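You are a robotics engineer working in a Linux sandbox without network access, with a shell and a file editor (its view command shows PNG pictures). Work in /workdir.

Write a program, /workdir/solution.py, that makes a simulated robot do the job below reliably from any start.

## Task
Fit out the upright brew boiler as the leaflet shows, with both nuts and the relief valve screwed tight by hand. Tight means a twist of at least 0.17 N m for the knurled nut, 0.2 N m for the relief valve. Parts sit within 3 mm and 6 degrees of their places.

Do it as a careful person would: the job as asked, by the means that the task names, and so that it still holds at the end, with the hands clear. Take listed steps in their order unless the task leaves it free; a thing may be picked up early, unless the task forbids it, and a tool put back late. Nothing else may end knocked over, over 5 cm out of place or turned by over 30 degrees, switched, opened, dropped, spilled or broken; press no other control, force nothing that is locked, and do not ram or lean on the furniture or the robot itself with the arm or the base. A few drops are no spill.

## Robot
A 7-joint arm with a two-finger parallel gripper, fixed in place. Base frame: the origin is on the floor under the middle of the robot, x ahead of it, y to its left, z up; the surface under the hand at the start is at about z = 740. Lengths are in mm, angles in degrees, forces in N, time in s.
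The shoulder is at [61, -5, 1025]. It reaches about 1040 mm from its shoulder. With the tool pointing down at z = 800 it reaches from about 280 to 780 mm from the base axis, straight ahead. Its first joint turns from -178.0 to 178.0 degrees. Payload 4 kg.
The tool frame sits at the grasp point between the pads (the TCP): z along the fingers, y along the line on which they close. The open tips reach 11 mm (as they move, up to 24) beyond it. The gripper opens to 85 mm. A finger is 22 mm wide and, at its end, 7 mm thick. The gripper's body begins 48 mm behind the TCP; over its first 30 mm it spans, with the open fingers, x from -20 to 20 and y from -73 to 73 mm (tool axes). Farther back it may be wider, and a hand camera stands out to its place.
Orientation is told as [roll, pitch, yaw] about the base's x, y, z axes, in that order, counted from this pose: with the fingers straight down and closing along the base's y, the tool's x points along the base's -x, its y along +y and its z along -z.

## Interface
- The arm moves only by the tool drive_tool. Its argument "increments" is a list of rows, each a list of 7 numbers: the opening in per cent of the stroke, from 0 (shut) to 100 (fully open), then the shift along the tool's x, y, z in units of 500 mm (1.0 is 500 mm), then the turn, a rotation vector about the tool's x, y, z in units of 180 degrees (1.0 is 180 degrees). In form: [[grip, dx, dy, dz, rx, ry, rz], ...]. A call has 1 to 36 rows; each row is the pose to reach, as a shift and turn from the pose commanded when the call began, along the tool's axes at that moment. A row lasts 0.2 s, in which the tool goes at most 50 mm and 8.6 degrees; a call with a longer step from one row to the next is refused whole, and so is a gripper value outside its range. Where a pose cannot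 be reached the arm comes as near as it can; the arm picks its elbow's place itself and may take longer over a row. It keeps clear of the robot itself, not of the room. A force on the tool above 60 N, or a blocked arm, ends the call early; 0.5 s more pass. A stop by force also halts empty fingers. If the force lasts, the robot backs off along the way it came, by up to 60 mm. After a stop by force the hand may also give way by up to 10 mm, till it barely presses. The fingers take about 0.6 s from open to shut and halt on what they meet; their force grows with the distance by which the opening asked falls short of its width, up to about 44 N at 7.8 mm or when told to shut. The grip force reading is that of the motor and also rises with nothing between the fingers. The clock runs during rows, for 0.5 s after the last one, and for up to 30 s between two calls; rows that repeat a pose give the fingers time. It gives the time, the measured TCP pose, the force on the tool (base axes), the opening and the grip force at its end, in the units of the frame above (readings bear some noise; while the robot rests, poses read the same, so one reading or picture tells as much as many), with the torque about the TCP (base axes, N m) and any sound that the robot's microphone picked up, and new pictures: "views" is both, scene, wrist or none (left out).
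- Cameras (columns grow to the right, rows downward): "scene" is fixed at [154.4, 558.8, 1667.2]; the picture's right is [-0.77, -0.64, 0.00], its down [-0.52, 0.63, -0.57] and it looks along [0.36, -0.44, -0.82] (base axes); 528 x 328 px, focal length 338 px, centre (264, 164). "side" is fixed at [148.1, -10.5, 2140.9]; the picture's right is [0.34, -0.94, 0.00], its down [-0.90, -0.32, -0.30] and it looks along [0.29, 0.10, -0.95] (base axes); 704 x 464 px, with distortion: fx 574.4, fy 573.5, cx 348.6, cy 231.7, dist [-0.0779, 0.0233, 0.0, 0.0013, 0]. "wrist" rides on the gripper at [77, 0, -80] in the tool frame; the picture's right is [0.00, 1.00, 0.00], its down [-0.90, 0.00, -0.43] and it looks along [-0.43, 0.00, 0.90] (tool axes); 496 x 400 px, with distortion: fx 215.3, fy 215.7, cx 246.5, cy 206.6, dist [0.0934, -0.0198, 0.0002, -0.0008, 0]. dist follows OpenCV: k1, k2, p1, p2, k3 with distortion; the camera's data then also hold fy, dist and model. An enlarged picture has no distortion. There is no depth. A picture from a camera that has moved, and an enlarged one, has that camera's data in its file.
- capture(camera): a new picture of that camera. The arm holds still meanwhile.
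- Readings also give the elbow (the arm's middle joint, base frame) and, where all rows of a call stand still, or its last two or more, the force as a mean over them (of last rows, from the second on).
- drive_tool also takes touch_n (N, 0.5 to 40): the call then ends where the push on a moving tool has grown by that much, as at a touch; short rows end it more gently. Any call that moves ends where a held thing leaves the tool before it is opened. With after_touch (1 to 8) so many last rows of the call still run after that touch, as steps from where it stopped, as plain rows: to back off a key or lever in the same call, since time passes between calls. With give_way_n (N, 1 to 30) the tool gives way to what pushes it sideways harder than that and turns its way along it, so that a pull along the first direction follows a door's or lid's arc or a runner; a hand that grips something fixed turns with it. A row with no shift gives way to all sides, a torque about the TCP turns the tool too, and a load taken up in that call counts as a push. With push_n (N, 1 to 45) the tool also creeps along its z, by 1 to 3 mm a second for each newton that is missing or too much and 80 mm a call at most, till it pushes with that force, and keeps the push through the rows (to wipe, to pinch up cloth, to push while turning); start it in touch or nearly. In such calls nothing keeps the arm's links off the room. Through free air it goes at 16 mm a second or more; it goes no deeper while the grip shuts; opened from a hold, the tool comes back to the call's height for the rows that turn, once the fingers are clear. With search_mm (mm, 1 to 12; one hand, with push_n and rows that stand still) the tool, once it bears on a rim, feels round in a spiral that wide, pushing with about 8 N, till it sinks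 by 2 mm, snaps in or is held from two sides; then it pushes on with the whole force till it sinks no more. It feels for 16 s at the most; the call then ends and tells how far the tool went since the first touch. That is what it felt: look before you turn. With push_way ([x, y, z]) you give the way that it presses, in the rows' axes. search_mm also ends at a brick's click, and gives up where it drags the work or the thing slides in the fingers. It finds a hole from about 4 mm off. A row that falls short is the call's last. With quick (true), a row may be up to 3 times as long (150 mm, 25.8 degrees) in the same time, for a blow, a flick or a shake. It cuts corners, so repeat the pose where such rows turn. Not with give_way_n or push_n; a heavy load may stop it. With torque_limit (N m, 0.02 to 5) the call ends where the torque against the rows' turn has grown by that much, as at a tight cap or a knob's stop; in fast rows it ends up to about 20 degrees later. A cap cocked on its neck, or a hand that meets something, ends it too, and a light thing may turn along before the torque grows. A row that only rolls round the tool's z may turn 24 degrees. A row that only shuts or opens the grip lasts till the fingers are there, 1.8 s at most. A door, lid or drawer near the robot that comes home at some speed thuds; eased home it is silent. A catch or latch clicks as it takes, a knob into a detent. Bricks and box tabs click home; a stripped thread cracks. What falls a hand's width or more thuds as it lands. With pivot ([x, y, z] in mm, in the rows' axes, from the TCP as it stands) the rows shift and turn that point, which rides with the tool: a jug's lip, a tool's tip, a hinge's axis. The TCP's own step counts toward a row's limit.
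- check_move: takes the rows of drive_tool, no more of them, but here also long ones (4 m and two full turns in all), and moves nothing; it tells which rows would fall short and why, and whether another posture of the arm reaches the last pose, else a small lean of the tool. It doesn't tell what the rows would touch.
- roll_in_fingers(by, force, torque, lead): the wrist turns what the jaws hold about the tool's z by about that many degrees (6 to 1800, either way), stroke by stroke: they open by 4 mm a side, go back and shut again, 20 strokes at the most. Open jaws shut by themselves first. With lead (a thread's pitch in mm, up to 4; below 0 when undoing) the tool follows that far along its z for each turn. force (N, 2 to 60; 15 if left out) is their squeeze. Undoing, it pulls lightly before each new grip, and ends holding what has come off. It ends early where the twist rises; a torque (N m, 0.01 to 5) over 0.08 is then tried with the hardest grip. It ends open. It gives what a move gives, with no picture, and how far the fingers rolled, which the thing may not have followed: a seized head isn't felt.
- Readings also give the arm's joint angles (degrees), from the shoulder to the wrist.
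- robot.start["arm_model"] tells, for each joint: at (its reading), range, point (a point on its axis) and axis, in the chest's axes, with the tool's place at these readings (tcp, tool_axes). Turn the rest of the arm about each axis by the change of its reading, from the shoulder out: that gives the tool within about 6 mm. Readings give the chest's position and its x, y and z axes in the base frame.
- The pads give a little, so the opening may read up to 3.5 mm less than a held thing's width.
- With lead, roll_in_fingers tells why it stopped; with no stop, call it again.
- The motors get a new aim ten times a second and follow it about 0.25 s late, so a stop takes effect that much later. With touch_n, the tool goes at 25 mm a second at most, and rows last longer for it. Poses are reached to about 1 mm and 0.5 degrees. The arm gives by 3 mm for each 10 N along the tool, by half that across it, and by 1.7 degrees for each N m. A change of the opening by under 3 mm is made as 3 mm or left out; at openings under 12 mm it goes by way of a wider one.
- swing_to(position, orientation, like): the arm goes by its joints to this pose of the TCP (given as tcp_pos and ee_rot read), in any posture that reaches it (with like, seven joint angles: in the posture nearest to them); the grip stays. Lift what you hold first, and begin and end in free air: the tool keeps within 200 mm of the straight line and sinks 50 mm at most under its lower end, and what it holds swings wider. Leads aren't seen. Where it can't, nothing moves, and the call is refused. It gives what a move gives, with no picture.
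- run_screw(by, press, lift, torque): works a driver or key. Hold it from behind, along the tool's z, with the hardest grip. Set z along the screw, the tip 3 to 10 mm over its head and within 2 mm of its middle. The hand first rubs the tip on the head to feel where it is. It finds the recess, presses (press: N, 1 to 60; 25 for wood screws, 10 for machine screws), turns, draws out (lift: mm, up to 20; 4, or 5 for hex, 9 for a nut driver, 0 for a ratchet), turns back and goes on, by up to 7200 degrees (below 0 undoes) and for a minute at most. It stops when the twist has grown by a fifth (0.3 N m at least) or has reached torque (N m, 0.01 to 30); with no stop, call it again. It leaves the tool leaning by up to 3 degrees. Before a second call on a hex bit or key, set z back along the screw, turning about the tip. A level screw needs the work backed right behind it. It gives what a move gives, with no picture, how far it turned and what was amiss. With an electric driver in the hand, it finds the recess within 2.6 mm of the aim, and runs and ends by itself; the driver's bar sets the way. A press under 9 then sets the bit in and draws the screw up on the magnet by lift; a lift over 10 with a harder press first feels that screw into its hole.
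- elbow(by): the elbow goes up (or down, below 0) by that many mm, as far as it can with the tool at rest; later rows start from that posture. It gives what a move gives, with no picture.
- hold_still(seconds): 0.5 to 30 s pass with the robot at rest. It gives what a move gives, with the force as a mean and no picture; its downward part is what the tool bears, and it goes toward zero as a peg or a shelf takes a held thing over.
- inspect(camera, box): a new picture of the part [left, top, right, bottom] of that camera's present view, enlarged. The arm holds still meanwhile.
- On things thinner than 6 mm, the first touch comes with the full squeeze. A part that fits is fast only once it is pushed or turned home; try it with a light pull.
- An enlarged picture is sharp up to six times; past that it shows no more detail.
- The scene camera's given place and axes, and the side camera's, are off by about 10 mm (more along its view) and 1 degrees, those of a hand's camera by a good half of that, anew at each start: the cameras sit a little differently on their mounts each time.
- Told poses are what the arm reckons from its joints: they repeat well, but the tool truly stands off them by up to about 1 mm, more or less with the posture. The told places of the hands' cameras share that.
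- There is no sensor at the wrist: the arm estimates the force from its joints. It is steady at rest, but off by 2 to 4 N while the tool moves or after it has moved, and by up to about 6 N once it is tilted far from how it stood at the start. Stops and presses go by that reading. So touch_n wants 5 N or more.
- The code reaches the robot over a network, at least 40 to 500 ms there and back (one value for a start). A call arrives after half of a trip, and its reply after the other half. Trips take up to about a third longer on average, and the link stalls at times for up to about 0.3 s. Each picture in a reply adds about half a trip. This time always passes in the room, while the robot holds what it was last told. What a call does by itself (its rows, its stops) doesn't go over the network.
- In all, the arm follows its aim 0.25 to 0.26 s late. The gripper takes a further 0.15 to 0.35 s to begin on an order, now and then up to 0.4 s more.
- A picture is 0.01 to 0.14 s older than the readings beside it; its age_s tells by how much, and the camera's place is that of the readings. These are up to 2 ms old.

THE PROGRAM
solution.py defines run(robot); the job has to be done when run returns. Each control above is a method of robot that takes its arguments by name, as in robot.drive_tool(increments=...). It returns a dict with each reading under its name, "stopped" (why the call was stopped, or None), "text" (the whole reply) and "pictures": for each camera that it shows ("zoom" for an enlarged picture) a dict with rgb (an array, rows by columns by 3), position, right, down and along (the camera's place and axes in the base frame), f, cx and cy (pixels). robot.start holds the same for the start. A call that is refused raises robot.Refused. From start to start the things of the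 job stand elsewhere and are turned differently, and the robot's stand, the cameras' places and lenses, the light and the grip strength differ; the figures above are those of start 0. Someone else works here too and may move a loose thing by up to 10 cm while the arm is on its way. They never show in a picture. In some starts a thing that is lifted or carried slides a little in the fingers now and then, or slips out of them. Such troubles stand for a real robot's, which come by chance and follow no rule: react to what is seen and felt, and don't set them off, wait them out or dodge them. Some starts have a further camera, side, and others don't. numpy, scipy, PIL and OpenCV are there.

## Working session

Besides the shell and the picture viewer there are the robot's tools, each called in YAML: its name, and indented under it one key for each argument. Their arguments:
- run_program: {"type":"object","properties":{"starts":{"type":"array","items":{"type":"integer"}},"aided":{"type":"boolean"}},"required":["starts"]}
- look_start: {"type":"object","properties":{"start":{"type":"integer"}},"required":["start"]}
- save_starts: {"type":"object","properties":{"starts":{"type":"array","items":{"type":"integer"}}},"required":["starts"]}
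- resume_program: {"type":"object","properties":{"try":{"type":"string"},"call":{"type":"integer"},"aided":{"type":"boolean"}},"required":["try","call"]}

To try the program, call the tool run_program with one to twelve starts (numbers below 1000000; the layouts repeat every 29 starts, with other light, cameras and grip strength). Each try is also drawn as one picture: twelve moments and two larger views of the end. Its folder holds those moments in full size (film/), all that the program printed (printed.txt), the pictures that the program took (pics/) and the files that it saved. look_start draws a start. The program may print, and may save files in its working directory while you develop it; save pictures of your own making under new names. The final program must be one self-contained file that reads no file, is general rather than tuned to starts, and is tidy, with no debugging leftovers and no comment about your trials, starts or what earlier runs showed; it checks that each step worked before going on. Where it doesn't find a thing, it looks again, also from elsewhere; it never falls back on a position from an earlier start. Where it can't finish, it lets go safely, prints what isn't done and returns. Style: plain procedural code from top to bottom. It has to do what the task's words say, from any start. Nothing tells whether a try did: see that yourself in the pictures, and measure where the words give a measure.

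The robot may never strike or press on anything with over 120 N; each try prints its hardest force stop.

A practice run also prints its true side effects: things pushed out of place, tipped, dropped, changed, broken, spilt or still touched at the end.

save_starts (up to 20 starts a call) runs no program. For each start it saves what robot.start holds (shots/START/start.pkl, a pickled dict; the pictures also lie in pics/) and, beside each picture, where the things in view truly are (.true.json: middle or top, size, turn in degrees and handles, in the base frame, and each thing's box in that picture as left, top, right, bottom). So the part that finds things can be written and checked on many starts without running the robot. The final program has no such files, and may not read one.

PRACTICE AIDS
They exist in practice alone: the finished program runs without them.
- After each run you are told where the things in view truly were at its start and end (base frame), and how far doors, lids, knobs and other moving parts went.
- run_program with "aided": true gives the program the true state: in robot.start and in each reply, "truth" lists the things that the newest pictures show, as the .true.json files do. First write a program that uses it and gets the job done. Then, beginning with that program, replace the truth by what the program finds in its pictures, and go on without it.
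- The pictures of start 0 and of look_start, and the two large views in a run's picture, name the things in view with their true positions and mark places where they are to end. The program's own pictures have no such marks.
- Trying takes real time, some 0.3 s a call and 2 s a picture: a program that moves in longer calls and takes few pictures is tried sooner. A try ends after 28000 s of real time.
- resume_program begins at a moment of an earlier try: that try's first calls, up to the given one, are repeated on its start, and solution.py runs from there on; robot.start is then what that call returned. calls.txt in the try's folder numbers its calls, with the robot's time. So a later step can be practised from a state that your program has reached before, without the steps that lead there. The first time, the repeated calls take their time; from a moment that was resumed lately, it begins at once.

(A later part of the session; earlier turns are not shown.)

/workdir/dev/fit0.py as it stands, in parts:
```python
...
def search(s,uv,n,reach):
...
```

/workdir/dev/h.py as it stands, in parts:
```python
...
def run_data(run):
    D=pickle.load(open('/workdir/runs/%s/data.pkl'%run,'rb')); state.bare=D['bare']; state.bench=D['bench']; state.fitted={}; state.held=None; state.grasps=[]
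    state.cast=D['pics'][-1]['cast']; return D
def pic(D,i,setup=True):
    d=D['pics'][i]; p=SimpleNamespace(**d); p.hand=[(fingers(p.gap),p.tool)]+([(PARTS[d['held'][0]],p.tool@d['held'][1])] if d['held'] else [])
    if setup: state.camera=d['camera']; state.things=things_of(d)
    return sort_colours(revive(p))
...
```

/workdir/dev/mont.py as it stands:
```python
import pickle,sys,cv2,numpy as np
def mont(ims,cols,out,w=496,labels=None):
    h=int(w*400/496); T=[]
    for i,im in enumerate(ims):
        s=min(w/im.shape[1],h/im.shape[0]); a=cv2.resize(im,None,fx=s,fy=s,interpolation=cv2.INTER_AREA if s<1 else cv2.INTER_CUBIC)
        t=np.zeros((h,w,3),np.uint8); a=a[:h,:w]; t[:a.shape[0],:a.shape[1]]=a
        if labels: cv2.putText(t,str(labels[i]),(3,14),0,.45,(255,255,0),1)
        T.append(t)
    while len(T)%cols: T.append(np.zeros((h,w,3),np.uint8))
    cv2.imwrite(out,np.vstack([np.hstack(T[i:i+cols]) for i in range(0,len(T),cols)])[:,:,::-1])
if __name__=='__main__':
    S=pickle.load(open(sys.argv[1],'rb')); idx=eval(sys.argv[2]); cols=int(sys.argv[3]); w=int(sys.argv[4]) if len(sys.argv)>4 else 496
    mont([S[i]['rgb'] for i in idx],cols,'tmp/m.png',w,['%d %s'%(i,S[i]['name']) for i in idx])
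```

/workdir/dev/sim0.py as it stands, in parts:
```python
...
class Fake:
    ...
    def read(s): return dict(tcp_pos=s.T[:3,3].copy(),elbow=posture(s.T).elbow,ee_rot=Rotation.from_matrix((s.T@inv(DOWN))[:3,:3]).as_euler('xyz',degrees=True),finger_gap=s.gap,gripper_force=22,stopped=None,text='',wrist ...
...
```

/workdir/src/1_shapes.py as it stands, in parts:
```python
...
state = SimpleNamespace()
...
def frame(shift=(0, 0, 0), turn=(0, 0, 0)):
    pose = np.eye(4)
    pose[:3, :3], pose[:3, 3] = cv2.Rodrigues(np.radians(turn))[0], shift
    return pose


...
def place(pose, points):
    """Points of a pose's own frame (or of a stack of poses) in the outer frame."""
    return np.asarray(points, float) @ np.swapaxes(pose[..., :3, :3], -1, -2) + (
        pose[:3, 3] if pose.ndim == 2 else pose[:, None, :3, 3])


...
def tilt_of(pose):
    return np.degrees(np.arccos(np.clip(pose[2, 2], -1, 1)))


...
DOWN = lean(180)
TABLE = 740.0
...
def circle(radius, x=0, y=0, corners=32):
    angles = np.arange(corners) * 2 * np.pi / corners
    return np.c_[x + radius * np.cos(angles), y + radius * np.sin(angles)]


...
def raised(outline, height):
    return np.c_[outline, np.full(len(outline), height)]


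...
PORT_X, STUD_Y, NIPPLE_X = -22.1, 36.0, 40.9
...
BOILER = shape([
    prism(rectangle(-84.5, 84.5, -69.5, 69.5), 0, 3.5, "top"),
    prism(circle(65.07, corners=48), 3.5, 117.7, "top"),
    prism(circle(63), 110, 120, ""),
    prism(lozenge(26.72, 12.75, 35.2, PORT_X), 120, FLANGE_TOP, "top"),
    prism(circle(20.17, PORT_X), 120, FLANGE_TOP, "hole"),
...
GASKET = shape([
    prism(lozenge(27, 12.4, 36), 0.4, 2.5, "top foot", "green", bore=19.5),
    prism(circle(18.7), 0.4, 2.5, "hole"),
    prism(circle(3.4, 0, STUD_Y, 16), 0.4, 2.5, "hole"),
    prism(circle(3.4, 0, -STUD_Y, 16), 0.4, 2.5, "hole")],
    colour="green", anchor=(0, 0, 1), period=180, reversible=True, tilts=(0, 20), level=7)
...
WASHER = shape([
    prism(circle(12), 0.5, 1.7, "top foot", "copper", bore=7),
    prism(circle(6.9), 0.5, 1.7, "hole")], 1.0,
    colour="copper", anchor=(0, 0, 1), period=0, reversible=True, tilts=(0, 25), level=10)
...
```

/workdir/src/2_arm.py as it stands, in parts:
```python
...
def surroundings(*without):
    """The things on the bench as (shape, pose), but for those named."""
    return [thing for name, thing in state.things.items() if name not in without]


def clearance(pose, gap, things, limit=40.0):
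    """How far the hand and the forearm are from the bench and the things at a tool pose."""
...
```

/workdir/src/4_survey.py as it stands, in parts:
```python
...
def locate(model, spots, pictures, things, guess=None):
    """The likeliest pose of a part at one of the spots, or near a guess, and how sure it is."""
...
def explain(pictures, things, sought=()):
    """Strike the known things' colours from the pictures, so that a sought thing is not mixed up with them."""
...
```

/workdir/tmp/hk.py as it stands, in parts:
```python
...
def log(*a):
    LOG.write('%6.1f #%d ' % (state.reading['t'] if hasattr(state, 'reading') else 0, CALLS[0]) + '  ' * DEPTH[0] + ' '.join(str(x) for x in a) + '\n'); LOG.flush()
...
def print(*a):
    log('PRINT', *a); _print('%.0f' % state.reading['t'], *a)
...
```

```bash
cd /workdir && sed -n '/DROPPED/,/gasket False/p' runs/030_start3/log.txt | grep -E "DROPPED|plan_grasp|locate gasket|touch_n|PRINT|boiler " | cut -c1-260 | head -40; grep -n "boiler" runs/030_start3/log.txt | head -5 | cut -c1-200
```

```text
  95.0 #49 DROPPED gasket [587.6 330.2 850. ]
 127.5 #73       < track_boiler True [534.9 217.  739. ] yaw -1.6 tilt 0.4 truth [([536.0, 217.0, 816.0], -2.0, 0)] cpu 0.2
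 127.5 #73       < locate gasket [592.8 327.3 751. ] yaw 37.1 tilt 20.5 sure 0.71 truth [([594.0, 328.0, 752.0], -145.0, 22)] cpu 1.6
        boiler [535.3 216.6 814.8] yaw -1.6 tilt 0.4
 127.5 #73     < plan_grasp gasket parking None slant 14 goal [588.5 327.  768.6] spare 12 flat 0 cpu 0.2
 149.2 #77     < locate gasket [592.9 327.3 751.2] yaw 37.0 tilt 21.9 sure 0.68 truth [([594.0, 328.0, 752.0], -145.0, 22)] cpu 0.3
 149.2 #77     < plan_grasp gasket parking None slant 15 goal [585.3 335.3 770.8] spare 7 flat 1 cpu 0.2
 155.6 #81       . drive n=13 g=61.0 {'touch_n': 8} -> [581.8, 334.5, 783.8] [14.8, 0.6, -75.0] gap 60.8 F [0.0, -0.4, 1.6] T [-0.21, 0.15, -0.11] q [ 21  52 -24  84  39  38  41] stopped in row 6: the force on the tool changed by as much as was asked; the comm
 157.4 #82       . drive n=11 g=61.0 {'touch_n': 8} -> [582.1, 334.8, 784.1] [14.9, 0.8, -75.2] gap 60.8 F [0.0, 0.1, 1.6] T [-0.38, 0.18, -0.19] q [ 21  52 -24  84  39  38  41] stopped in row 4: the force on the tool changed by as much as was asked; the comma
 158.7 #82   PRINT Trouble with the gasket: the fingers met something on the way to the gasket.
 191.0 #105     < track_boiler True [534.9 216.9 739. ] yaw -1.5 tilt 0.4 truth [([536.0, 217.0, 816.0], -2.0, 0)] cpu 0.2
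 191.0 #105     < locate gasket [592.9 327.1 751.2] yaw 37.1 tilt 21.3 sure 0.71 truth [([594.0, 328.0, 752.0], -145.0, 22)] cpu 1.5
        boiler [535.3 216.5 814.8] yaw -1.5 tilt 0.4
 191.0 #105     < plan_grasp gasket parking None slant 15 goal [588.3 326.6 768.7] spare 12 flat 0 cpu 0.2
 215.8 #111     < locate gasket [593.  327.4 751.3] yaw 36.9 tilt 22.1 sure 0.68 truth [([594.0, 328.0, 752.0], -145.0, 22)] cpu 0.3
 215.8 #111     < plan_grasp gasket parking None slant 15 goal [585.4 335.3 771. ] spare 7 flat 1 cpu 0.2
 222.2 #115       . drive n=13 g=61.0 {'touch_n': 8} -> [583.1, 334.6, 784.1] [15.4, 0.7, -75.0] gap 60.8 F [-0.4, 0.9, 2.2] T [-0.34, 0.09, -0.2] q [ 27  50 -14  85  27  34  49] stopped in row 6: the force on the tool changed by as much as was asked; the comm
 224.0 #116       . drive n=11 g=61.0 {'touch_n': 8} -> [583.3, 334.2, 784.3] [15.2, 1.0, -75.2] gap 60.8 F [0.0, 0.8, 3.4] T [-0.37, 0.26, -0.3] q [ 26  50 -14  85  27  34  50] stopped in row 4: the force on the tool changed by as much as was asked; the comma
 225.4 #116   PRINT Trouble with the gasket: the fingers met something on the way to the gasket.
 257.7 #139     < track_boiler True [534.8 217.  739. ] yaw -1.5 tilt 0.4 truth [([536.0, 217.0, 816.0], -2.0, 0)] cpu 0.3
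 257.7 #139     < locate gasket [592.8 327.2 751.3] yaw 37.0 tilt 21.3 sure 0.71 truth [([594.0, 328.0, 752.0], -145.0, 22)] cpu 1.7
        boiler [535.2 216.6 814.8] yaw -1.5 tilt 0.4
 257.7 #139     < plan_grasp gasket parking None slant 15 goal [588.2 326.7 768.8] spare 12 flat 0 cpu 0.2
 283.7 #145     < locate gasket [592.8 327.4 751.2] yaw 37.0 tilt 22.0 sure 0.69 truth [([594.0, 328.0, 752.0], -145.0, 22)] cpu 0.2
 283.7 #145     < plan_grasp gasket parking None slant 15 goal [585.2 335.4 770.8] spare 7 flat 1 cpu 0.2
 290.0 #149       . drive n=13 g=61.0 {'touch_n': 8} -> [583.0, 334.1, 784.3] [15.1, 0.9, -74.8] gap 60.8 F [-0.8, 1.1, 2.5] T [-0.42, 0.15, -0.2] q [33 49 -3 85 13 32 61] stopped in row 6: the force on the tool changed by as much as was asked; the commanded p
 291.8 #150       . drive n=11 g=61.0 {'touch_n': 8} -> [582.3, 333.7, 783.6] [15.1, 0.5, -74.9] gap 60.8 F [0.4, 0.4, 2.7] T [-0.32, 0.24, -0.17] q [33 49 -3 85 13 32 60] stopped in row 4: the force on the tool changed by as much as was asked; the commanded p
 293.3 #150   PRINT Trouble with the gasket: the fingers met something on the way to the gasket.
 327.9 #175     < track_boiler True [534.7 217.  739. ] yaw -1.5 tilt 0.4 truth [([536.0, 217.0, 816.0], -2.0, 0)] cpu 0.3
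 327.9 #175     < locate gasket [592.5 326.9 751.4] yaw 36.9 tilt 21.9 sure 0.72 truth [([594.0, 328.0, 752.0], -145.0, 22)] cpu 1.6
        boiler [535.1 216.6 814.8] yaw -1.5 tilt 0.4
 327.9 #175     < plan_grasp gasket parking None slant 15 goal [587.8 326.3 768.9] spare 12 flat 0 cpu 0.2
 349.2 #179     < locate gasket [592.9 327.3 751.2] yaw 37.0 tilt 21.9 sure 0.70 truth [([594.0, 328.0, 752.0], -145.0, 22)] cpu 0.2
 349.2 #179     < plan_grasp gasket parking None slant 15 goal [585.2 335.2 770.8] spare 7 flat 1 cpu 0.2
 357.1 #185       . drive n=13 g=61.0 {'touch_n': 8} -> [582.1, 334.2, 784.4] [15.2, 1.0, -75.2] gap 60.8 F [-0.9, 0.5, 1.7] T [-0.28, 0.04, -0.1] q [ 25  50 -16  85  30  35  47] stopped in row 5: the force on the tool changed by as much as was asked; the comm
 358.7 #186       . drive n=11 g=61.0 {'touch_n': 8} -> [582.3, 333.7, 784.3] [15.2, 0.9, -75.3] gap 60.8 F [0.2, 1.1, 1.6] T [-0.42, 0.25, -0.15] q [ 25  50 -16  85  30  35  47] stopped in row 5: the force on the tool changed by as much as was asked; the comm
 360.2 #186   PRINT Trouble with the gasket: the fingers met something on the way to the gasket.
 360.2 #186 PRINT gasket False
44:        boiler [535.3 216.5 814.8] yaw -1.5 tilt 0.4
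107: 127.5 #73       < track_boiler True [534.9 217.  739. ] yaw -1.6 tilt 0.4 truth [([536.0, 217.0, 816.0], -2.0, 0)] cpu 0.2
116:        boiler [535.3 216.6 814.8] yaw -1.6 tilt 0.4
168: 191.0 #105     < track_boiler True [534.9 216.9 739. ] yaw -1.5 tilt 0.4 truth [([536.0, 217.0, 816.0], -2.0, 0)] cpu 0.2
177:        boiler [535.3 216.5 814.8] yaw -1.5 tilt 0.4
```

```bash
cd /workdir && for s in 12 14 0 6; do echo == $s; sed -n '/DROPPED gasket/,/gasket \(False\|True\)/p' runs/030_start$s/log.txt | grep -E "plan_grasp|locate gasket|touch_n|PRINT|track_boiler" | cut -c1-230 | head -16; done; cat dev/h.py | head -50
```

```text
== 12
 140.8 #71       < track_boiler True [531.3  92.6 739.1] yaw -66.3 tilt 0.2 truth [([531.0, 92.0, 816.0], -66.0, 0)] cpu 0.3
 140.8 #71       < locate gasket [565.  216.1 749.5] yaw 24.3 tilt 0.0 sure 0.77 truth [([564.0, 215.0, 749.0], 24.0, 4)] cpu 1.4
 140.8 #71     < plan_grasp gasket parking None slant 6 goal [565.1 214.2 767.5] spare 12 flat 0 cpu 0.6
 166.1 #77     < locate gasket [564.7 215.8 749.5] yaw 24.3 tilt 0.0 sure 0.75 truth [([564.0, 215.0, 749.0], 24.0, 4)] cpu 0.2
 166.1 #77     < plan_grasp gasket parking None slant 6 goal [564.9 213.9 767.5] spare 12 flat 0 cpu 0.6
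 171.0 #81       . drive n=5 g=66.0 {'touch_n': 8} -> [566.0, 211.9, 782.2] [0.1, 5.9, -85.8] gap 66.0 F [-1.8, 0.3, 1.5] T [-0.08, -0.18, 0.0] q [ 12  49 -12  86   5  45  70] stopped in row 3: the force on the tool changed by as 
 172.3 #82       . drive n=4 g=66.0 {'touch_n': 8} -> [566.0, 212.5, 782.1] [0.3, 5.8, -85.9] gap 66.0 F [-1.3, 1.9, 0.9] T [-0.32, -0.21, -0.09] q [ 12  49 -12  86   5  44  70] stopped in row 3: the force on the tool changed by a
 173.6 #82   PRINT Trouble with the gasket: the fingers met something on the way to the gasket.
 207.7 #105     < track_boiler True [531.3  92.7 739.1] yaw -66.2 tilt 0.2 truth [([531.0, 92.0, 816.0], -66.0, 0)] cpu 0.3
 207.7 #105     < locate gasket [564.9 216.1 749.5] yaw 24.3 tilt 0.0 sure 0.78 truth [([564.0, 215.0, 749.0], 24.0, 4)] cpu 1.7
 207.7 #105     < plan_grasp gasket parking None slant 6 goal [565.  214.2 767.5] spare 12 flat 0 cpu 0.6
 234.0 #111     < locate gasket [564.9 215.7 749.5] yaw 24.2 tilt 0.0 sure 0.77 truth [([564.0, 215.0, 749.0], 24.0, 4)] cpu 0.2
 234.0 #111     < plan_grasp gasket parking None slant 6 goal [565.  213.8 767.5] spare 12 flat 0 cpu 0.6
 239.2 #115       . drive n=5 g=66.0 {'touch_n': 8} -> [566.0, 212.9, 782.2] [0.2, 5.9, -85.5] gap 66.0 F [-1.3, 2.5, 1.1] T [-0.29, -0.13, -0.06] q [  9  50 -18  86  11  45  66] stopped in row 4: the force on the tool changed by 
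 240.7 #116       . drive n=4 g=66.0 {'touch_n': 8} -> [566.0, 212.7, 781.9] [0.2, 5.6, -85.6] gap 66.0 F [-0.3, 1.8, 0.5] T [-0.14, -0.08, -0.08] q [ 10  50 -18  85  11  45  65] stopped in row 3: the force on the tool changed by 
 242.1 #116   PRINT Trouble with the gasket: the fingers met something on the way to the gasket.
== 14
 126.1 #69       < track_boiler True [653.7  90.4 740.8] yaw 128.4 tilt 0.4 truth [([652.0, 90.0, 816.0], 128.0, 0)] cpu 0.2
 126.1 #69       < locate gasket [642.4 217.6 749.5] yaw -160.1 tilt 0.0 sure 0.69 truth [([641.0, 217.0, 748.0], 20.0, 3)] cpu 1.5
 126.1 #69     < plan_grasp gasket parking None slant 6 goal [643.  215.9 766.1] spare 12 flat 0 cpu 0.2
 153.1 #75     < locate gasket [642.5 217.3 749.5] yaw 20.5 tilt 0.0 sure 0.69 truth [([641.0, 217.0, 748.0], 20.0, 3)] cpu 0.3
 153.1 #75     < plan_grasp gasket parking None slant 6 goal [643.1 215.7 766.1] spare 12 flat 0 cpu 0.1
 157.4 #79       . drive n=5 g=66.0 {'touch_n': 8} -> [644.3, 214.0, 784.3] [0.3, 5.8, -69.5] gap 66.5 F [-0.3, 1.0, 1.3] T [-0.07, 0.01, -0.08] q [  8  59 -22  64  15  60  84] stopped in row 3: the force on the tool changed by as
 158.5 #80       . drive n=5 g=66.0 {'touch_n': 8} -> [644.4, 214.5, 784.2] [0.2, 5.8, -69.3] gap 66.5 F [-0.9, 0.9, 1.3] T [-0.16, -0.11, -0.16] q [  8  59 -22  63  15  60  84] stopped in row 3: the force on the tool changed by a
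 159.8 #80   PRINT Trouble with the gasket: the fingers met something on the way to the gasket.
 190.8 #103     < track_boiler True [653.8  90.3 740.8] yaw 128.4 tilt 0.4 truth [([652.0, 90.0, 816.0], 128.0, 0)] cpu 0.2
 190.8 #103     < locate gasket [642.9 217.6 749.5] yaw 20.2 tilt 0.0 sure 0.68 truth [([641.0, 217.0, 748.0], 20.0, 3)] cpu 1.6
 190.8 #103     < plan_grasp gasket parking None slant 6 goal [642.3 219.3 766.1] spare 12 flat 0 cpu 0.2
 216.7 #109     < locate gasket [642.5 217.5 749.5] yaw -159.5 tilt 0.0 sure 0.69 truth [([641.0, 217.0, 748.0], 20.0, 3)] cpu 0.2
 216.7 #109     < plan_grasp gasket parking None slant 6 goal [641.9 219.1 766.1] spare 12 flat 0 cpu 0.1
 220.7 #113       . drive n=5 g=66.0 {'touch_n': 8} -> [641.7, 219.4, 765.8] [0.0, -6.2, -69.5] gap 66.5 F [0.0, 1.1, 0.7] T [-0.12, 0.05, -0.06] q [21 59 -6 64 14 58 79]  
 229.1 #117     < track_boiler True [653.6  90.4 740.8] yaw 128.5 tilt 0.4 truth [([652.0, 90.0, 816.0], 128.0, 0)] cpu 0.0
 234.0 #122     . drive n=17 g=51.0 {'touch_n': 6} -> [668.2, 74.6, 887.2] [0.6, -5.9, -141.7] gap 54.0 F [0.3, 0.1, 1.1] T [0.09, 0.02, -0.07] q [12 53  8 53 -3 79 32] stopped in row 16: the force on the tool changed by as much a
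== 0
 138.9 #73       < track_boiler True [587.6 162.1 739.5] yaw 21.0 tilt 0.2 truth [([588.0, 162.0, 816.0], 21.0, 0)] cpu 0.2
 138.9 #73       < locate gasket [663.1 330.  748.8] yaw 47.0 tilt 0.0 sure 0.67 truth [([664.0, 331.0, 747.0], -133.0, 173)] cpu 1.5
 138.9 #73     < plan_grasp gasket parking None slant 6 goal [661.8 331.2 765.4] spare 12 flat 0 cpu 0.1
 160.0 #77     < locate gasket [663.1 330.4 749. ] yaw 47.1 tilt 0.0 sure 0.75 truth [([664.0, 331.0, 747.0], -133.0, 173)] cpu 0.2
 160.0 #77     < plan_grasp gasket parking None slant 6 goal [661.8 331.6 765.7] spare 12 flat 0 cpu 0.1
 164.2 #81       . drive n=5 g=66.0 {'touch_n': 8} -> [661.9, 331.4, 766.4] [-0.1, 6.0, 137.5] gap 66.4 F [-0.4, 1.0, 0.4] T [-0.05, 0.01, -0.06] q [ 31  66   0  46   6  66 -76]  
 167.6 #82   PRINT Trouble with the gasket: the fingers did not close on the gasket.
 201.5 #105     < track_boiler True [587.5 162.2 739.5] yaw 21.0 tilt 0.2 truth [([588.0, 162.0, 816.0], 21.0, 0)] cpu 0.2
 201.5 #105     < locate gasket [661.5 327.2 748.7] yaw 44.9 tilt 0.0 sure 0.67 truth [([662.0, 328.0, 747.0], -136.0, 173)] cpu 1.5
 201.5 #105     < plan_grasp gasket parking None slant 6 goal [662.7 326.  765.4] spare 12 flat 0 cpu 0.1
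 221.8 #109     < locate gasket [661.4 327.6 749. ] yaw 44.7 tilt 0.0 sure 0.72 truth [([662.0, 328.0, 747.0], -136.0, 173)] cpu 0.2
 221.8 #109     < plan_grasp gasket parking None slant 6 goal [662.7 326.4 765.6] spare 12 flat 0 cpu 0.1
 227.1 #114       . drive n=5 g=66.0 {'touch_n': 8} -> [662.6, 325.6, 765.1] [0.1, -6.0, 134.8] gap 66.4 F [-0.1, 1.6, 1.4] T [-0.16, -0.03, 0.05] q [ 20  72 -20  37  14  75 -77]  
 230.5 #115   PRINT Trouble with the gasket: the fingers did not close on the gasket.
 268.8 #140     < track_boiler True [587.4 161.9 739.5] yaw 20.9 tilt 0.2 truth [([588.0, 162.0, 816.0], 21.0, 0)] cpu 0.2
 268.8 #140     < locate gasket [660.  325.9 748.3] yaw 44.0 tilt 0.0 sure 0.64 truth [([661.0, 326.0, 747.0], -136.0, 173)] cpu 1.6
== 6
 122.2 #69       < track_boiler True [711.1  19.9 739.8] yaw 1.9 tilt 0.2 truth [([711.0, 19.0, 816.0], 2.0, 0)] cpu 0.2
 122.2 #69       < locate gasket [611.9 135.8 741.5] yaw 11.3 tilt 0.0 sure 0.61 truth [([675.0, 143.0, 835.0], 13.0, 9)] cpu 1.4
 122.2 #69     < plan_grasp gasket parking None slant 0 goal [611.9 135.8 761.6] spare 7 flat 1 cpu 0.2
 147.0 #75     < locate gasket [612.2 135.9 741.5] yaw 11.3 tilt 0.0 sure 0.76 truth [([675.0, 143.0, 835.0], 13.0, 9)] cpu 0.3
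 147.0 #75     < plan_grasp gasket parking None slant 0 goal [612.2 135.9 761.6] spare 7 flat 1 cpu 0.2
 151.5 #79       . drive n=13 g=61.0 {'touch_n': 8} -> [612.6, 135.8, 758.5] [0.1, 0.2, -79.0] gap 61.2 F [-0.9, -1.2, 1.3] T [0.22, -0.26, -0.02] q [10 53 -6 79  6 48 83] stopped in row 13: the force on the tool changed by as muc
 165.2 #84     < track_boiler True [710.8  19.8 739.8] yaw 1.7 tilt 0.2 truth [([711.0, 19.0, 816.0], 2.0, 0)] cpu 0.0
 170.4 #89     . drive n=17 g=51.0 {'touch_n': 6} -> [688.8, 17.8, 886.6] [0.0, -0.1, 92.0] gap 54.0 F [-0.6, 0.0, 0.5] T [-0.02, -0.19, 0.06] q [ 15  54  34  57 -27  77 -75] stopped in row 17: the force on the tool changed by as 
 180.5 #95 PRINT gasket True
import glob,pickle,sys,time
sys.path.insert(0,'/workdir/dev')
from mont import mont
for _f in sorted(glob.glob(__import__('os').environ.get('SRC','/workdir/src')+'/*.py')): exec(compile(open(_f).read(),_f,'exec'))
CAMERA = frame((77, 0, -80)) @ lean(-25.46) @ spin(90)
np.set_printoptions(precision=2,suppress=True,linewidth=170)
def revive(p):
    if hasattr(p,'jpg'): p.rgb=cv2.imdecode(p.jpg,1)
    rgb=p.rgb=p.rgb.astype(np.float32); smooth=np.log(cv2.GaussianBlur(rgb,(0,0),0.8)+8)
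    p.logs=cv2.GaussianBlur(np.log(rgb+25),(0,0),0.8); p.tint=smooth[...,:2]-smooth[...,1:]
    if not hasattr(p,'hand'): p.hand=[(fingers(p.gap),p.tool)]
    return p
def load(s,run='008'):
    D=pickle.load(open('/workdir/runs/%s_start%d/data.pkl'%(run,s),'rb'))
    for k,v in D.items():
        if k=='truth': continue
        for p in (v if isinstance(v,list) else [v]): revive(p)
    state.camera=CAMERA.copy(); state.things={}; state.fitted={}; balance_colours(D['sweep'])
    for k,v in D.items():
        if k=='truth': continue
        for p in (v if isinstance(v,list) else [v]): sort_colours(p)
    return D
def tpose(t): return frame((t['centre'][0],t['centre'][1],TABLE),(0,0,t['yaw']))
def overlay(p,things,scale=2,gain=1.,crop=None):
    im=cv2.resize(np.clip(p.rgb*gain,0,255).astype(np.uint8),None,fx=scale,fy=scale,interpolation=cv2.INTER_CUBIC); eye=eye_of(p); U=[]
    for model,pose in things:
        sight=place(inv(pose),eye[:3,3])-model.edges[:,:3]
        one,other=(sight*model.edges[:,6:9]).sum(1)>0,(sight*model.edges[:,9:12]).sum(1)>0
        e=model.edges[(one!=other)|(one&(model.edges[:,12]>0))]; P=place(pose,e[:,:3]); P=P[~hidden(things,P,eye[:3,3])]
        for u in (pixels(p,P)+.5)*scale-.5:
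            if abs(u).max()<5000: cv2.circle(im,(int(round(u[0])),int(round(u[1]))),1 if scale>1 else 0,(255,0,255),-1); U.append(u)
    if crop and U:
        U=np.array(U); a=np.maximum(U.min(0)-crop,0).astype(int); b=(U.max(0)+crop).astype(int); c=im[a[1]:b[1],a[0]:b[0]]
        if c.size: im=c
    return im
def show(pose,model=None):
    c=place(pose,model.middle if model else (0,0,0)); return '%s yaw %.1f tilt %.1f'%(np.round(c,1),yaw_of(pose),tilt_of(pose))
def delta():
    d=inv(CAMERA)@state.camera; return np.r_[d[:3,3],turn_of(d)]
def things_of(d):
    th={}
    for n,(x,w) in d['things'].items():
        th[n]=(PARTS[n] if n in PARTS else BOILER if n=='boiler' else LEAFLET if n=='leaflet' else BOARD_KINDS[x][0] if n.startswith('board') else shape([prism(x,0,65)],50)),w
    return th
def run_data(run):
    D=pickle.load(open('/workdir/runs/%s/data.pkl'%run,'rb')); state.bare=D['bare']; state.bench=D['bench']; state.fitted={}; state.held=None; state.grasps=[]
    state.cast=D['pics'][-1]['cast']; return D
def pic(D,i,setup=True):
    d=D['pics'][i]; p=SimpleNamespace(**d); p.hand=[(fingers(p.gap),p.tool)]+([(PARTS[d['held'][0]],p.tool@d['held'][1])] if d['held'] else [])
    if setup: state.camera=d['camera']; state.things=things_of(d)
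```

```bash
cd /workdir && cat > dev/c1.py <<'E'
exec(open('/workdir/dev/h.py').read())
def P(p,r):
    pose=frame(p); pose[:3,:3]=Rotation.from_euler('xyz',r,degrees=True).as_matrix(); return pose@DOWN
for b,p,r,g in [((536,217),(582.3,333.7,783.6),(15.1,.5,-74.9),61),((531,92),(566,212.5,782.1),(.3,5.8,-85.9),66),((652,90),(644.4,214.5,784.2),(.2,5.8,-69.3),66.5)]:
    T=P(p,r); B=frame((*b,TABLE))
    rim=place(inv(T)@B,raised(circle(65,corners=72),119))
    k=np.argsort(norm(rim[:,:2],axis=1))[:1]
    print('rim nearest',rim[k], 'clear',clearance(T,g,[(BOILER,B)]))
    print(rim[np.argsort(norm(rim[:,:2],axis=1))[:9]].round(0).tolist())
    for nm,pt in (('nipple',(NIPPLE_X,0,141)),):pass
E
OPENBLAS_NUM_THREADS=1 python3 dev/c1.py; ls runs/030_start12/film; python3 -c "
from PIL import Image
print(Image.open('/workdir/runs/030_start12/film/04_173s.png').size)" 2>&1 | tail -1
```

```text
rim nearest [[-43.71 -21.29 -84.24]] clear 10.06002414593312
[[-44.0, -21.0, -84.0], [-41.0, -26.0, -86.0], [-47.0, -17.0, -83.0], [-39.0, -31.0, -87.0], [-50.0, -12.0, -82.0], [-37.0, -36.0, -88.0], [-54.0, -8.0, -81.0], [-36.0, -42.0, -90.0], [-58.0, -5.0, -80.0]]
rim nearest [[-48.21 -21.83 -82.31]] clear 14.754674123088158
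[[-48.0, -22.0, -82.0], [-50.0, -17.0, -82.0], [-47.0, -27.0, -82.0], [-53.0, -11.0, -83.0], [-45.0, -33.0, -82.0], [-56.0, -7.0, -83.0], [-45.0, -38.0, -82.0], [-59.0, -2.0, -83.0], [-45.0, -44.0, -82.0]]
rim nearest [[-50.49 -13.64 -80.36]] clear 14.71571693915736
[[-50.0, -14.0, -80.0], [-49.0, -19.0, -80.0], [-53.0, -8.0, -81.0], [-47.0, -25.0, -80.0], [-55.0, -3.0, -81.0], [-47.0, -30.0, -80.0], [-58.0, 1.0, -81.0], [-46.0, -36.0, -80.0], [-62.0, 6.0, -81.0]]
00_0s.png
01_57s.png
02_102s.png
03_161s.png
04_242s.png
05_363s.png
06_453s.png
07_634s.png
08_900s.png
09_1184s.png
10_1312s.png
11_1500s.png
FileNotFoundError: [Errno 2] No such file or directory: '/workdir/runs/030_start12/film/04_173s.png'
```

```bash
cd /workdir && python3 -c "
from PIL import Image
import glob
for f in sorted(glob.glob('runs/030_start3/film/*'))[:2]: print(f, Image.open(f).size)
print(Image.open('runs/030_start3/film.png').size)
"; cp runs/030_start3/film.png tmp/m.png
```

```text
runs/030_start3/film/00_0s.png (640, 400)
runs/030_start3/film/01_29s.png (640, 400)
(1280, 1000)
```

View /workdir/runs/030_start3/film.png

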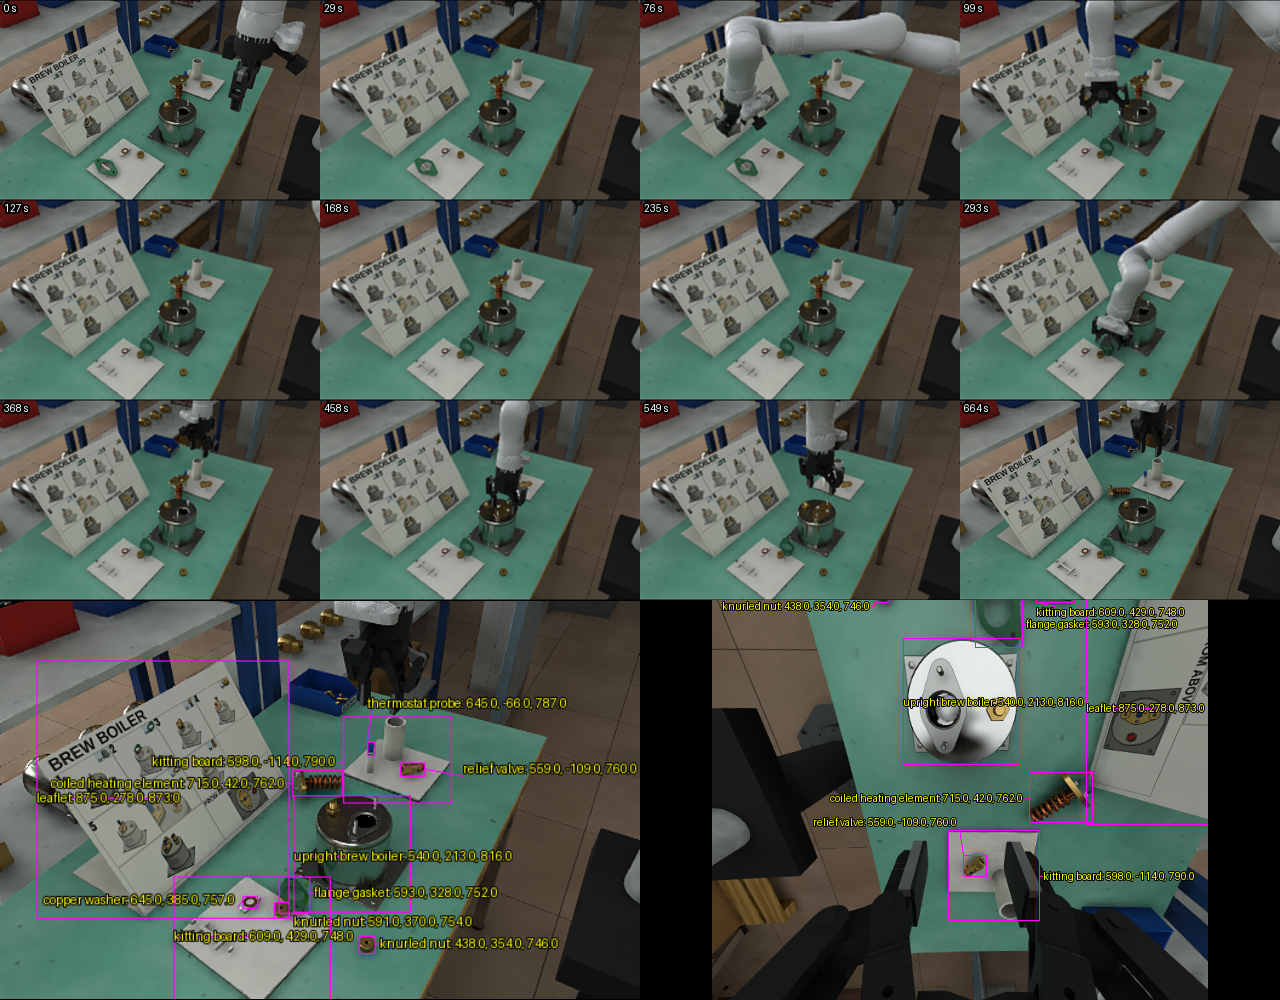

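```bash
cd /workdir && cat dev/ev.py; sed -n 50,80p dev/h.py; cat dev/sim0.py; cat dev/sim1.py; cat dev/sub.py
```

```text
# offline score of survey and close looks: ev.py gain run...
exec(open('/workdir/dev/h.py').read())
import os,re
cv2.setNumThreads(1)
gain=float(sys.argv[1])
def gpic(D,i,setup=True):
    p=pic(D,i,setup)
    if gain!=1:
        del p.jpg; p.rgb=np.clip(p.rgb*gain,0,250); revive(p); sort_colours(p)
    return p
def err(name,pose,truth):
    m=PARTS[name]; c=place(pose,(0,0,50.5) if m is ELEMENT else m.middle)
    T=[t for t in truth if name.split()[-1] in t['name']]
    if not T: return '?'
    t=min(T,key=lambda t:norm(c-t['centre'])); e=norm(c-t['centre']); dt=abs(tilt_of(pose)-(min(t['tilt'],180-t['tilt']) if m.reversible else t['tilt']))
    return '!(%.0f,%.0f)'%(e,dt) if e>4 or dt>9 else ''
_locate=locate; S=[]
def locate(*a):
    r=_locate(*a); S.append(r[1]); return r
for run in sys.argv[2:]:
    if not os.path.exists('runs/%s/data.pkl'%run): continue
    D=run_data(run); P=[gpic(D,i) for i in range(10)]
    if gain!=1: balance_colours(P); [sort_colours(p) for p in P]
    pic(D,15); boiler=state.things['boiler']; cam=state.camera; truth=[t for d in D['pics'][:10] for t in d['truth'] or []]
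    out=[]; map_bench(P)
    if 'B' in os.environ.get('EV',''):
        state.calibrated=False; state.camera=CAMERA.copy()
        try: find_boiler(P); out.append('B%.0f'%norm((state.things['boiler'][1]-boiler[1])[:3,3]))
        except Trouble: out.append('!NOBOILER')
    state.camera=cam; state.calibrated=True; state.things={'boiler':boiler}; find_fixtures(P); S.clear(); find_parts(P,list(PARTS))
    out.append('brd%d'%sum(n.startswith('board') for n in state.things))
    for n,s in zip(sorted(PARTS,key=lambda n:-PARTS[n].radius),S): out.append('%s %.2f%s'%(n.split()[-1][:3],s,err(n,state.things[n][1],truth) if n in state.things else '!MISS'))
    out.append('|'); name=None; ids=[]
    for l in open('runs/%s/log.txt'%run):
        m=re.search(r'< plan_grasp (.*?) (parking|NONE)',l)
        if m: name=m.group(1); ids=[]
        m=re.search(r'snap (\d+)',l)
        if m: ids.append(int(m.group(1)))
        if '< locate' in l and len(ids)==2 and name:
            Q=[gpic(D,i) for i in ids]; ids=[]
            if name not in state.things: continue
            model,pose=state.things[name]; explain(Q,surroundings(name),[(model,pose)]); r=locate(model,[place(pose,model.anchor)],Q,surroundings(name),pose)
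            out.append('%s %.2f%s'%(name.split()[-1][:3],r[1],err(name,r[0],[t for q in Q for t in q.truth or []]) if r[0] is not None else '!MISS'))
    print(run[:3],run[9:],' '.join(out).replace('0.','.'),flush=True)
    if setup: state.camera=d['camera']; state.things=things_of(d)
    return sort_colours(revive(p))
def masks_img(p):
    im=np.zeros(p.rgb.shape,np.uint8)
    for c,v in dict(red=(255,0,0),copper=(200,100,40),brass=(230,220,60),green=(0,140,0),bench=(60,110,110),blue=(0,0,255),pale=(200,200,200)).items(): im[p.masks[c]]=v
    return im
def save(ims,name='tmp/m.png',cols=3,h=420):
    ims=[cv2.resize(i,(int(i.shape[1]*h/i.shape[0]),h),interpolation=cv2.INTER_AREA) for i in ims]; w=max(i.shape[1] for i in ims)
    ims=[np.pad(i,((0,2),(0,w-i.shape[1]+2),(0,0))) for i in ims]; ims+=[ims[0]*0]*(-len(ims)%cols)
    cv2.imwrite(name,np.vstack([np.hstack(ims[k:k+cols]) for k in range(0,len(ims),cols)])[...,::-1])
# planner-only dry run on the saved layouts, with a kinematic stand-in for the robot
exec(open('/workdir/dev/h.py').read())
import json,traceback
class Fake:
    Refused=type('Refused',(Exception,),{})
    def __init__(s): s.T=frame((450,100,1080),(0,0,-90))@DOWN; s.t=0; s.gap=85.; s.q7=posture(s.T).roll
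    def read(s): return dict(tcp_pos=s.T[:3,3].copy(),elbow=posture(s.T).elbow,ee_rot=Rotation.from_matrix((s.T@inv(DOWN))[:3,:3]).as_euler('xyz',degrees=True),finger_gap=s.gap,gripper_force=22,stopped=None,text='',wrist_torque=[0,0,0],**{'joint angles':[0]*6+[s.q7]})
    def drive_tool(s,increments,**k):
        T0=s.T; last=T0
        for r in increments:
            T=T0@frame(np.array(r[1:4])*500,np.array(r[4:])*180); d=inv(last)@T; w=turn_of(d)
            assert norm(d[:3,3])<=50 and (norm(w)<=8.6 or (norm(w[:2])<.01 and abs(w[2])<=24)),(d[:3,3],w)
            a=posture(T); s.q7+=wrap(a.roll-s.q7); assert abs(s.q7)<176 and 255<a.reach<728,(s.q7,a.reach); last=T; s.t+=.2
        who=[f.name for f in traceback.extract_stack()]; s.T=up(12 if 'park' in who else 12 if state.held[0] is NUT else 7)@last if k.get('touch_n')==6 else last@up(-6) if FLAT[0] and k.get('touch_n')==8 else last; s.t+=.7; s.gap=max(increments[-1][0]*.85,s.width); r=s.read()
        if k.get('touch_n')==6: r['stopped']='asked'
        return r
    def roll_in_fingers(s,**k):
        s.calls+=1; a=250 if s.calls<2 else 20; s.T=s.T@frame((0,0,3),(0,0,a)); s.q7-=a; assert abs(s.q7)<175,s.q7; s.gap=s.width+11; r=s.read(); r['fingers rolled']=a
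        if s.calls==2: r['stopped']='asked'; L.append('[%.1f]'%tilt_of(s.T@DOWN))
        return r
def layout(s):
    T={}
    for f in glob.glob('/workdir/shots/%d/pics/*.true.json'%s):
        d=json.load(open(f))
        if isinstance(d,dict): d=d.get('things') or d.get('truth') or list(d.values())[0]
        for t in d: T[(t['name'],tuple(t['centre']))]=t
    return list(T.values())
snap=snap_at=lambda *a:SimpleNamespace(gap=55,tool=tool()); sort_colours=lambda p:p; explain=lambda *a:None; look_at_held=lambda:True; FLAT=[0]; track_boiler=lambda *a:True
locate=lambda m,sp,p,th,g:(g,1); fit=lambda m,p,*a,**k:(p,1)
_pick=pick
def pick(name,plan):
    FLAT[0]=plan.flat; R.width=plan.hold.width-.5; _pick(name,plan)
    g=inv(state.held[1]); L.append('%s(a%.0f s%.0f)'%(name.split()[-1][:4]+'*'*(plan.spare<12),tilt_of(g@DOWN),tilt_of(plan.goal@DOWN)))
_plan_shove=plan_shove
def plan_shove(name):
    global MOVED
    t=time.time(); p=_plan_shove(name); R.width=0
    if p: FLAT[0]=p.flat; L.append('shove(s%.0f f%d %.0fs)'%(tilt_of(p.goal@DOWN),p.flat,time.time()-t))
    if p: MOVED=state.things[name][0],frame(.9*p.shift)@state.things[name][1]
    return p
def survey(name,first=0): state.things[name]=MOVED
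def scene(s,rng):
    L=layout(s); g=lambda n:[t for t in L if n in t['name']]; th={}
    b=g('boiler')[0]; th['boiler']=BOILER,tpose(b)
    if rng.random()<FLIP: th['boiler']=BOILER,tpose(b)@spin(rng.uniform(0,360))
    th['leaflet']=LEAFLET,frame((b['centre'][0]+233,b['centre'][1]+rng.uniform(-80,80),TABLE),(0,0,-88))@frame((0,-96,0))@LEAFLET_SLOPE
    if distance([th['leaflet']],np.linspace(np.r_[g('element')[0]['centre'][:2],740],np.r_[g('element')[0]['centre'][:2],840],9))<50: del th['leaflet']
    p,k=g('probe')[0],g('gasket')[0]
    th['board 1']=BOARD_KINDS[0][0],tpose(p)@frame((50,-45,0)); th['board 2']=BOARD_KINDS[1][0],tpose(k)@frame((45,-45,0))
    th['gasket']=GASKET,tpose(k)@up(16); th['thermostat probe']=PROBE,tpose(p)@up(12.4); th['copper washer']=WASHER,tpose(g('washer')[0])@up(16)
    for n,t in [('heating element',g('element')[0]),('relief valve',g('valve')[0]),('first nut',g('nut')[0]),('second nut',g('nut')[1])]:
        m=PARTS[n]; mid=np.array([0,0,50.5]) if m is ELEMENT else m.middle; opts=[]
        for a in rng.permutation(72)*5 if t['tilt'] else [t['yaw']]:
            P=frame(t['centre'],(0,0,a))@lean(t['tilt'])@spin(rng.choice([66,114]) if m is ELEMENT and t['tilt'] else 0)@frame(-mid)
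            opts.append((min(-1.5,distance(list(th.values()),place(P,m.corners))),P))
        th[n]=m,max(opts,key=lambda o:o[0])[1]
    return th
_travel=travel
def travel(goal):
    global GOAL
    GOAL=goal; _travel(goal)
GOAL=None
seed=int(sys.argv[2]) if len(sys.argv)>2 else 0; FLIP=.0 if seed==0 else 1
for s in eval(sys.argv[1]):
    rng=np.random.default_rng(s+100*seed); R=Fake(); R.width=0; L=[]; t0=time.time()
    vars(state).update(robot=R,reading=R.read(),camera=CAMERA,opening=85.,held=None,width=0,things=scene(s,rng),fitted={},grasps=[],parking=None)
    b=state.things['boiler'][1]; state.bare=(GROUND[...,0]>b[0,3]-280)&(GROUND[...,0]<b[0,3]+135)&(abs(GROUND[...,1]-b[1,3]-60)<540)
    for n,z in (('boiler',(180,150)),('board 1',(175,195)),('board 2',(175,195))): state.bare&=~within(state.things[n][1],z)
    try:
        keep=dict(state.things); state.things={}; state.cast=0
        for rows in ((490, 600, 0), (640, 430, 70), (400, 680, -60))[:1+2*(seed==7)]: sweep(*rows)
        state.things={'boiler':keep['boiler']}; calibrate([]); state.things=keep
        for name in STEPS:
            take(name); put_in(name)
            if STEPS[name].thread:
                R.width=STEPS[name].thread.round[1]; R.calls=0; tighten(name); R.width=0
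            m,seat=state.things[name]; o=heading(seat[:3,3])+180; two_pictures(place(seat,m.anchor),min(m.radius,50),spin(o+np.clip(wrap(yaw_of(tool()@DOWN)-o),-100,100))@DOWN)
    except (Trouble,AssertionError) as e: L.append('FAIL %s %r @%s'%(name,e,[f.name for f in traceback.extract_tb(e.__traceback__)][1:]))
    pickle.dump((state.things,state.bare,R.T,GOAL,state.held,R.gap),open('tmp/fail%d.pkl'%s,'wb'))
    print(s,'%.0fs cpu %.0f'%(R.t,time.time()-t0),' '.join(L),flush=True)
# dry run: a part lies somewhere after a slip
src=open('/workdir/dev/sim0.py').read(); exec(src[:src.index('seed=int(')]); FLIP=0
names=[n for n in STEPS if any(w in n for w in sys.argv[2].split(','))]; N=int(sys.argv[3]); seed=int(sys.argv[4]) if len(sys.argv)>4 else 0
from collections import Counter
tally=Counter()
for s in eval(sys.argv[1]):
  for name in names:
    for k in range(N):
        rng=np.random.default_rng([s,k,seed,len(name)]); R=Fake(); R.width=0; L=[]; t0=time.time()
        vars(state).update(robot=R,reading=R.read(),camera=CAMERA,opening=85.,held=None,width=0,things=scene(s,rng),fitted={},grasps=[],parking=None)
        b=state.things['boiler'][1]; state.bare=(GROUND[...,0]>b[0,3]-280)&(GROUND[...,0]<b[0,3]+135)&(abs(GROUND[...,1]-b[1,3]-60)<540)
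        state.bench=cv2.convexHull(GROUND[state.bare][:, :2].astype(np.float32))
        for n,z in (('boiler',(180,150)),('board 1',(175,195)),('board 2',(175,195))): state.bare&=~within(state.things[n][1],z)
        for n in STEPS:
            if n==name: break
            note_fitted(n,seats(n)[0])
        m,p0=state.things.pop(name); things=surroundings()
        tilt={'gasket':[0],'copper washer':[0],'thermostat probe':[89],'relief valve':[93],'heating element':[83]}.get(name,[0,90,180])
        while True:
            u=rng.uniform(0.1,1); xy=p0[:2,3]*(1-u)+u*(b[:2,3]+rng.normal(size=2)*40)+rng.normal(size=2)*45
            P=spin(rng.uniform(0,360))@lean(rng.choice(tilt))@spin(rng.choice([66,114]) if m is ELEMENT else 0)
            pts=np.r_[m.corners,m.skin]; P=frame((*(xy-place(P,m.middle)[:2]),TABLE-place(P,m.corners)[:,2].min()+0.4*(m is GASKET or m is WASHER)))@P
            ok=[z for z in (0,8,120) if distance(things,place(up(z+.3)@P,pts))>0 and (z==0 or distance(things,np.r_[xy,TABLE+z-4][None])<0)]
            if ok and b[0,3]-270<xy[0]<b[0,3]+125: break
        state.things[name]=m,up(ok[0])@P; keep=dict(state.things); local=place(inv(b),np.r_[xy,0])[:2]
        def go():
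            for a in range(3):
                try: take(name); put_in(name); return
                except Trouble as e:
                    if a==2 or 'cannot' in str(e) or 'right way' in str(e): raise
                    L.append('T:'+str(e)[:12]); recover()
        try:
            go(); res='ok'
            if any('T:' in x or 'shove' in x for x in L) or len(sys.argv)>5: print(s,k,name,'ok after',L,'cpu %.0f'%(time.time()-t0),flush=True)
        except (Trouble,AssertionError) as e:
            res='FAIL'; print(s,k,name,'z',ok[0],'tilt %.0f'%tilt_of(P),'r %.0f'%norm(local),xy.round(),L,repr(e)[:70],[f.name for f in traceback.extract_tb(e.__traceback__)][1:],'cpu %.0f'%(time.time()-t0),flush=True)
        tally[name,res]+=1
print(sorted(tally.items()))
def sub(f,a,b,n=1):
    f='/workdir/src/'+[x for x in __import__('os').listdir('/workdir/src') if x.startswith(str(f))][0]
    s=open(f).read(); assert s.count(a)==n,(f,a,s.count(a)); open(f,'w').write(s.replace(a,b))
def cut(f,a,b,new):
    f='/workdir/src/'+[x for x in __import__('os').listdir('/workdir/src') if x.startswith(str(f))][0]
    s=open(f).read(); i=s.index(a); j=s.index(b,i) if b else len(s); open(f,'w').write(s[:i]+new+s[j:])
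```

```bash
cd /workdir && cat > dev/c2.py <<'E'
exec(open('/workdir/dev/h.py').read())
import os,re
cv2.setNumThreads(1)
GASKET.level=WASHER.level=0
for run in sys.argv[1:]:
    if not os.path.exists('runs/%s/data.pkl'%run): continue
    D=run_data(run); out=[]; name=None; ids=[]
    for l in open('runs/%s/log.txt'%run):
        m=re.search(r'< plan_grasp (.*?) (parking|NONE)',l)
        if m: name=m.group(1); ids=[]
        m=re.search(r'snap (\d+)',l)
        if m: ids.append(int(m.group(1)))
        if '< locate' in l and len(ids)==2 and name in('gasket','copper washer'):
            Q=[pic(D,i) for i in ids]; ids=[]
            if name not in state.things: continue
            model,pose=state.things[name]; explain(Q,surroundings(name),[(model,pose)]); r=locate(model,[place(pose,model.anchor)],Q,surroundings(name),pose)
            T=[t for q in Q for t in q.truth or [] if name.split()[-1] in t['name']]
            if r[0] is not None and T: out.append('%s %.1f/%d z%.1f/%d'%(name[0],tilt_of(r[0]),min(T[0]['tilt'],180-T[0]['tilt']),place(r[0],model.middle)[2],T[0]['centre'][2]))
    print(run[:3],run[9:],' | '.join(out),flush=True)
E
OPENBLAS_NUM_THREADS=1 python3 dev/c2.py $(ls runs | grep -E "^0(25|26|28|29|30)_")
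```

```text
025 4 c 0.2/0 z756.6/757 | c 3.5/0 z741.3/741 | c 3.4/0 z741.3/741 | c 4.0/0 z741.4/741 | c 0.7/0 z740.8/741 | c 1.6/0 z741.2/741 | c 0.9/0 z741.0/741 | c 0.9/0 z740.8/741 | c 0.8/0 z740.8/741 | c 1.1/0 z740.8/741 | c 0.7/0 z740.9/741 | c 4.8/0 z741.6/741 | c 3.3/0 z741.3/741 | c 4.0/0 z741.4/741 | c 0.3/0 z740.7/741
025 6 c 7.1/0 z757.5/757 | c 0.9/0 z740.8/741 | c 0.9/0 z740.8/741 | c 1.5/0 z740.9/741 | c 0.7/0 z740.7/741 | c 3.2/0 z741.2/741 | c 1.6/0 z740.9/741 | c 7.5/0 z742.1/741 | c 0.8/0 z740.8/741 | c 0.6/0 z740.8/741 | c 0.7/0 z740.7/741 | c 0.9/0 z741.1/741 | c 0.5/0 z741.1/741 | c 0.7/0 z741.0/741 | c 0.9/0 z740.8/741
026 1 g 0.7/0 z757.4/757 | c 0.9/0 z756.1/757
026 10 g 0.3/0 z757.7/757
026 11 g 0.3/0 z756.9/757
026 2 g 0.2/0 z757.1/757 | c 3.4/0 z756.4/757
026 3 g 0.1/0 z756.1/757 | c 0.5/0 z755.9/757
026 5 g 1.1/0 z756.8/757 | c 0.4/0 z756.4/757 | c 25.2/25 z877.2/877
026 7 g 1.1/0 z758.2/757 | c 6.3/0 z758.9/757
026 8 g 0.8/0 z757.3/757 | c 1.0/0 z757.0/757
028 10 g 0.7/0 z759.4/757 | c 0.8/0 z756.9/757
028 11 g 0.3/0 z756.8/757 | c 0.7/0 z756.0/757
028 12 g 0.7/0 z756.9/757 | c 1.1/0 z755.8/757
028 13 g 0.2/0 z757.2/757
028 14 g 4.4/0 z759.2/757 | c 0.9/0 z758.1/757
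028 16 g 0.1/0 z756.9/757 | c 1.6/0 z756.5/757
028 17 g 0.9/0 z757.1/757 | c 7.0/0 z756.9/757
028 8 g 1.1/0 z757.5/757 | c 1.1/0 z756.8/757
029 0 g 0.6/0 z756.8/757 | g 0.5/0 z741.8/741 | g 20.5/0 z755.4/741 | g 0.5/0 z741.5/741 | c 0.6/0 z756.1/757 | c 0.2/0 z740.6/741 | c 0.9/0 z740.8/741
029 12 g 1.0/0 z756.7/757 | g 0.8/0 z741.7/741 | g 2.9/0 z742.4/741 | c 0.3/0 z756.1/757 | c 5.5/0 z755.7/757
029 3 g 0.3/0 z756.1/757 | g 0.5/0 z741.5/741 | g 0.7/0 z741.6/741 | c 2.4/0 z755.4/757 | c 1.0/0 z755.8/757 | c 0.2/0 z755.7/757
029 6 g 0.9/0 z757.0/757 | g 1.0/0 z741.8/741 | g 3.1/0 z742.6/741 | c 1.6/0 z756.6/757 | c 1.1/0 z740.8/741 | c 0.5/0 z740.7/741
030 0 g 0.5/0 z756.7/757 | g 6.1/7 z746.1/747 | g 6.5/7 z746.4/747 | g 6.1/7 z746.1/747 | g 5.3/7 z745.8/747
030 11 g 0.1/0 z756.6/757 | g 0.7/0 z741.5/741 | c 0.6/0 z756.9/757 | c 2.1/0 z741.0/741
030 12 g 0.3/0 z756.7/757 | g 3.9/4 z748.0/749 | g 4.3/4 z748.0/749 | g 4.4/4 z748.1/749 | g 4.0/4 z748.3/749 | c 0.8/0 z755.9/757 | c 1.2/0 z740.8/741 | c 0.9/0 z740.8/741 | c 1.9/0 z741.0/741 | c 1.7/0 z741.0/741
030 14 g 0.8/0 z759.5/757 | g 2.9/3 z749.6/748 | g 2.8/3 z749.2/748 | c 1.1/0 z757.6/757 | c 1.2/0 z741.3/741
030 3 g 0.2/0 z756.7/757 | g 21.8/22 z751.2/752 | g 22.1/22 z751.3/752 | g 22.0/22 z751.2/752 | g 22.0/22 z751.2/752
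030 6 g 0.8/0 z757.6/757 | g 0.3/9 z741.6/835 | c 0.5/0 z756.4/757 | c 1.2/0 z740.9/741 | c 0.5/0 z740.7/741
```

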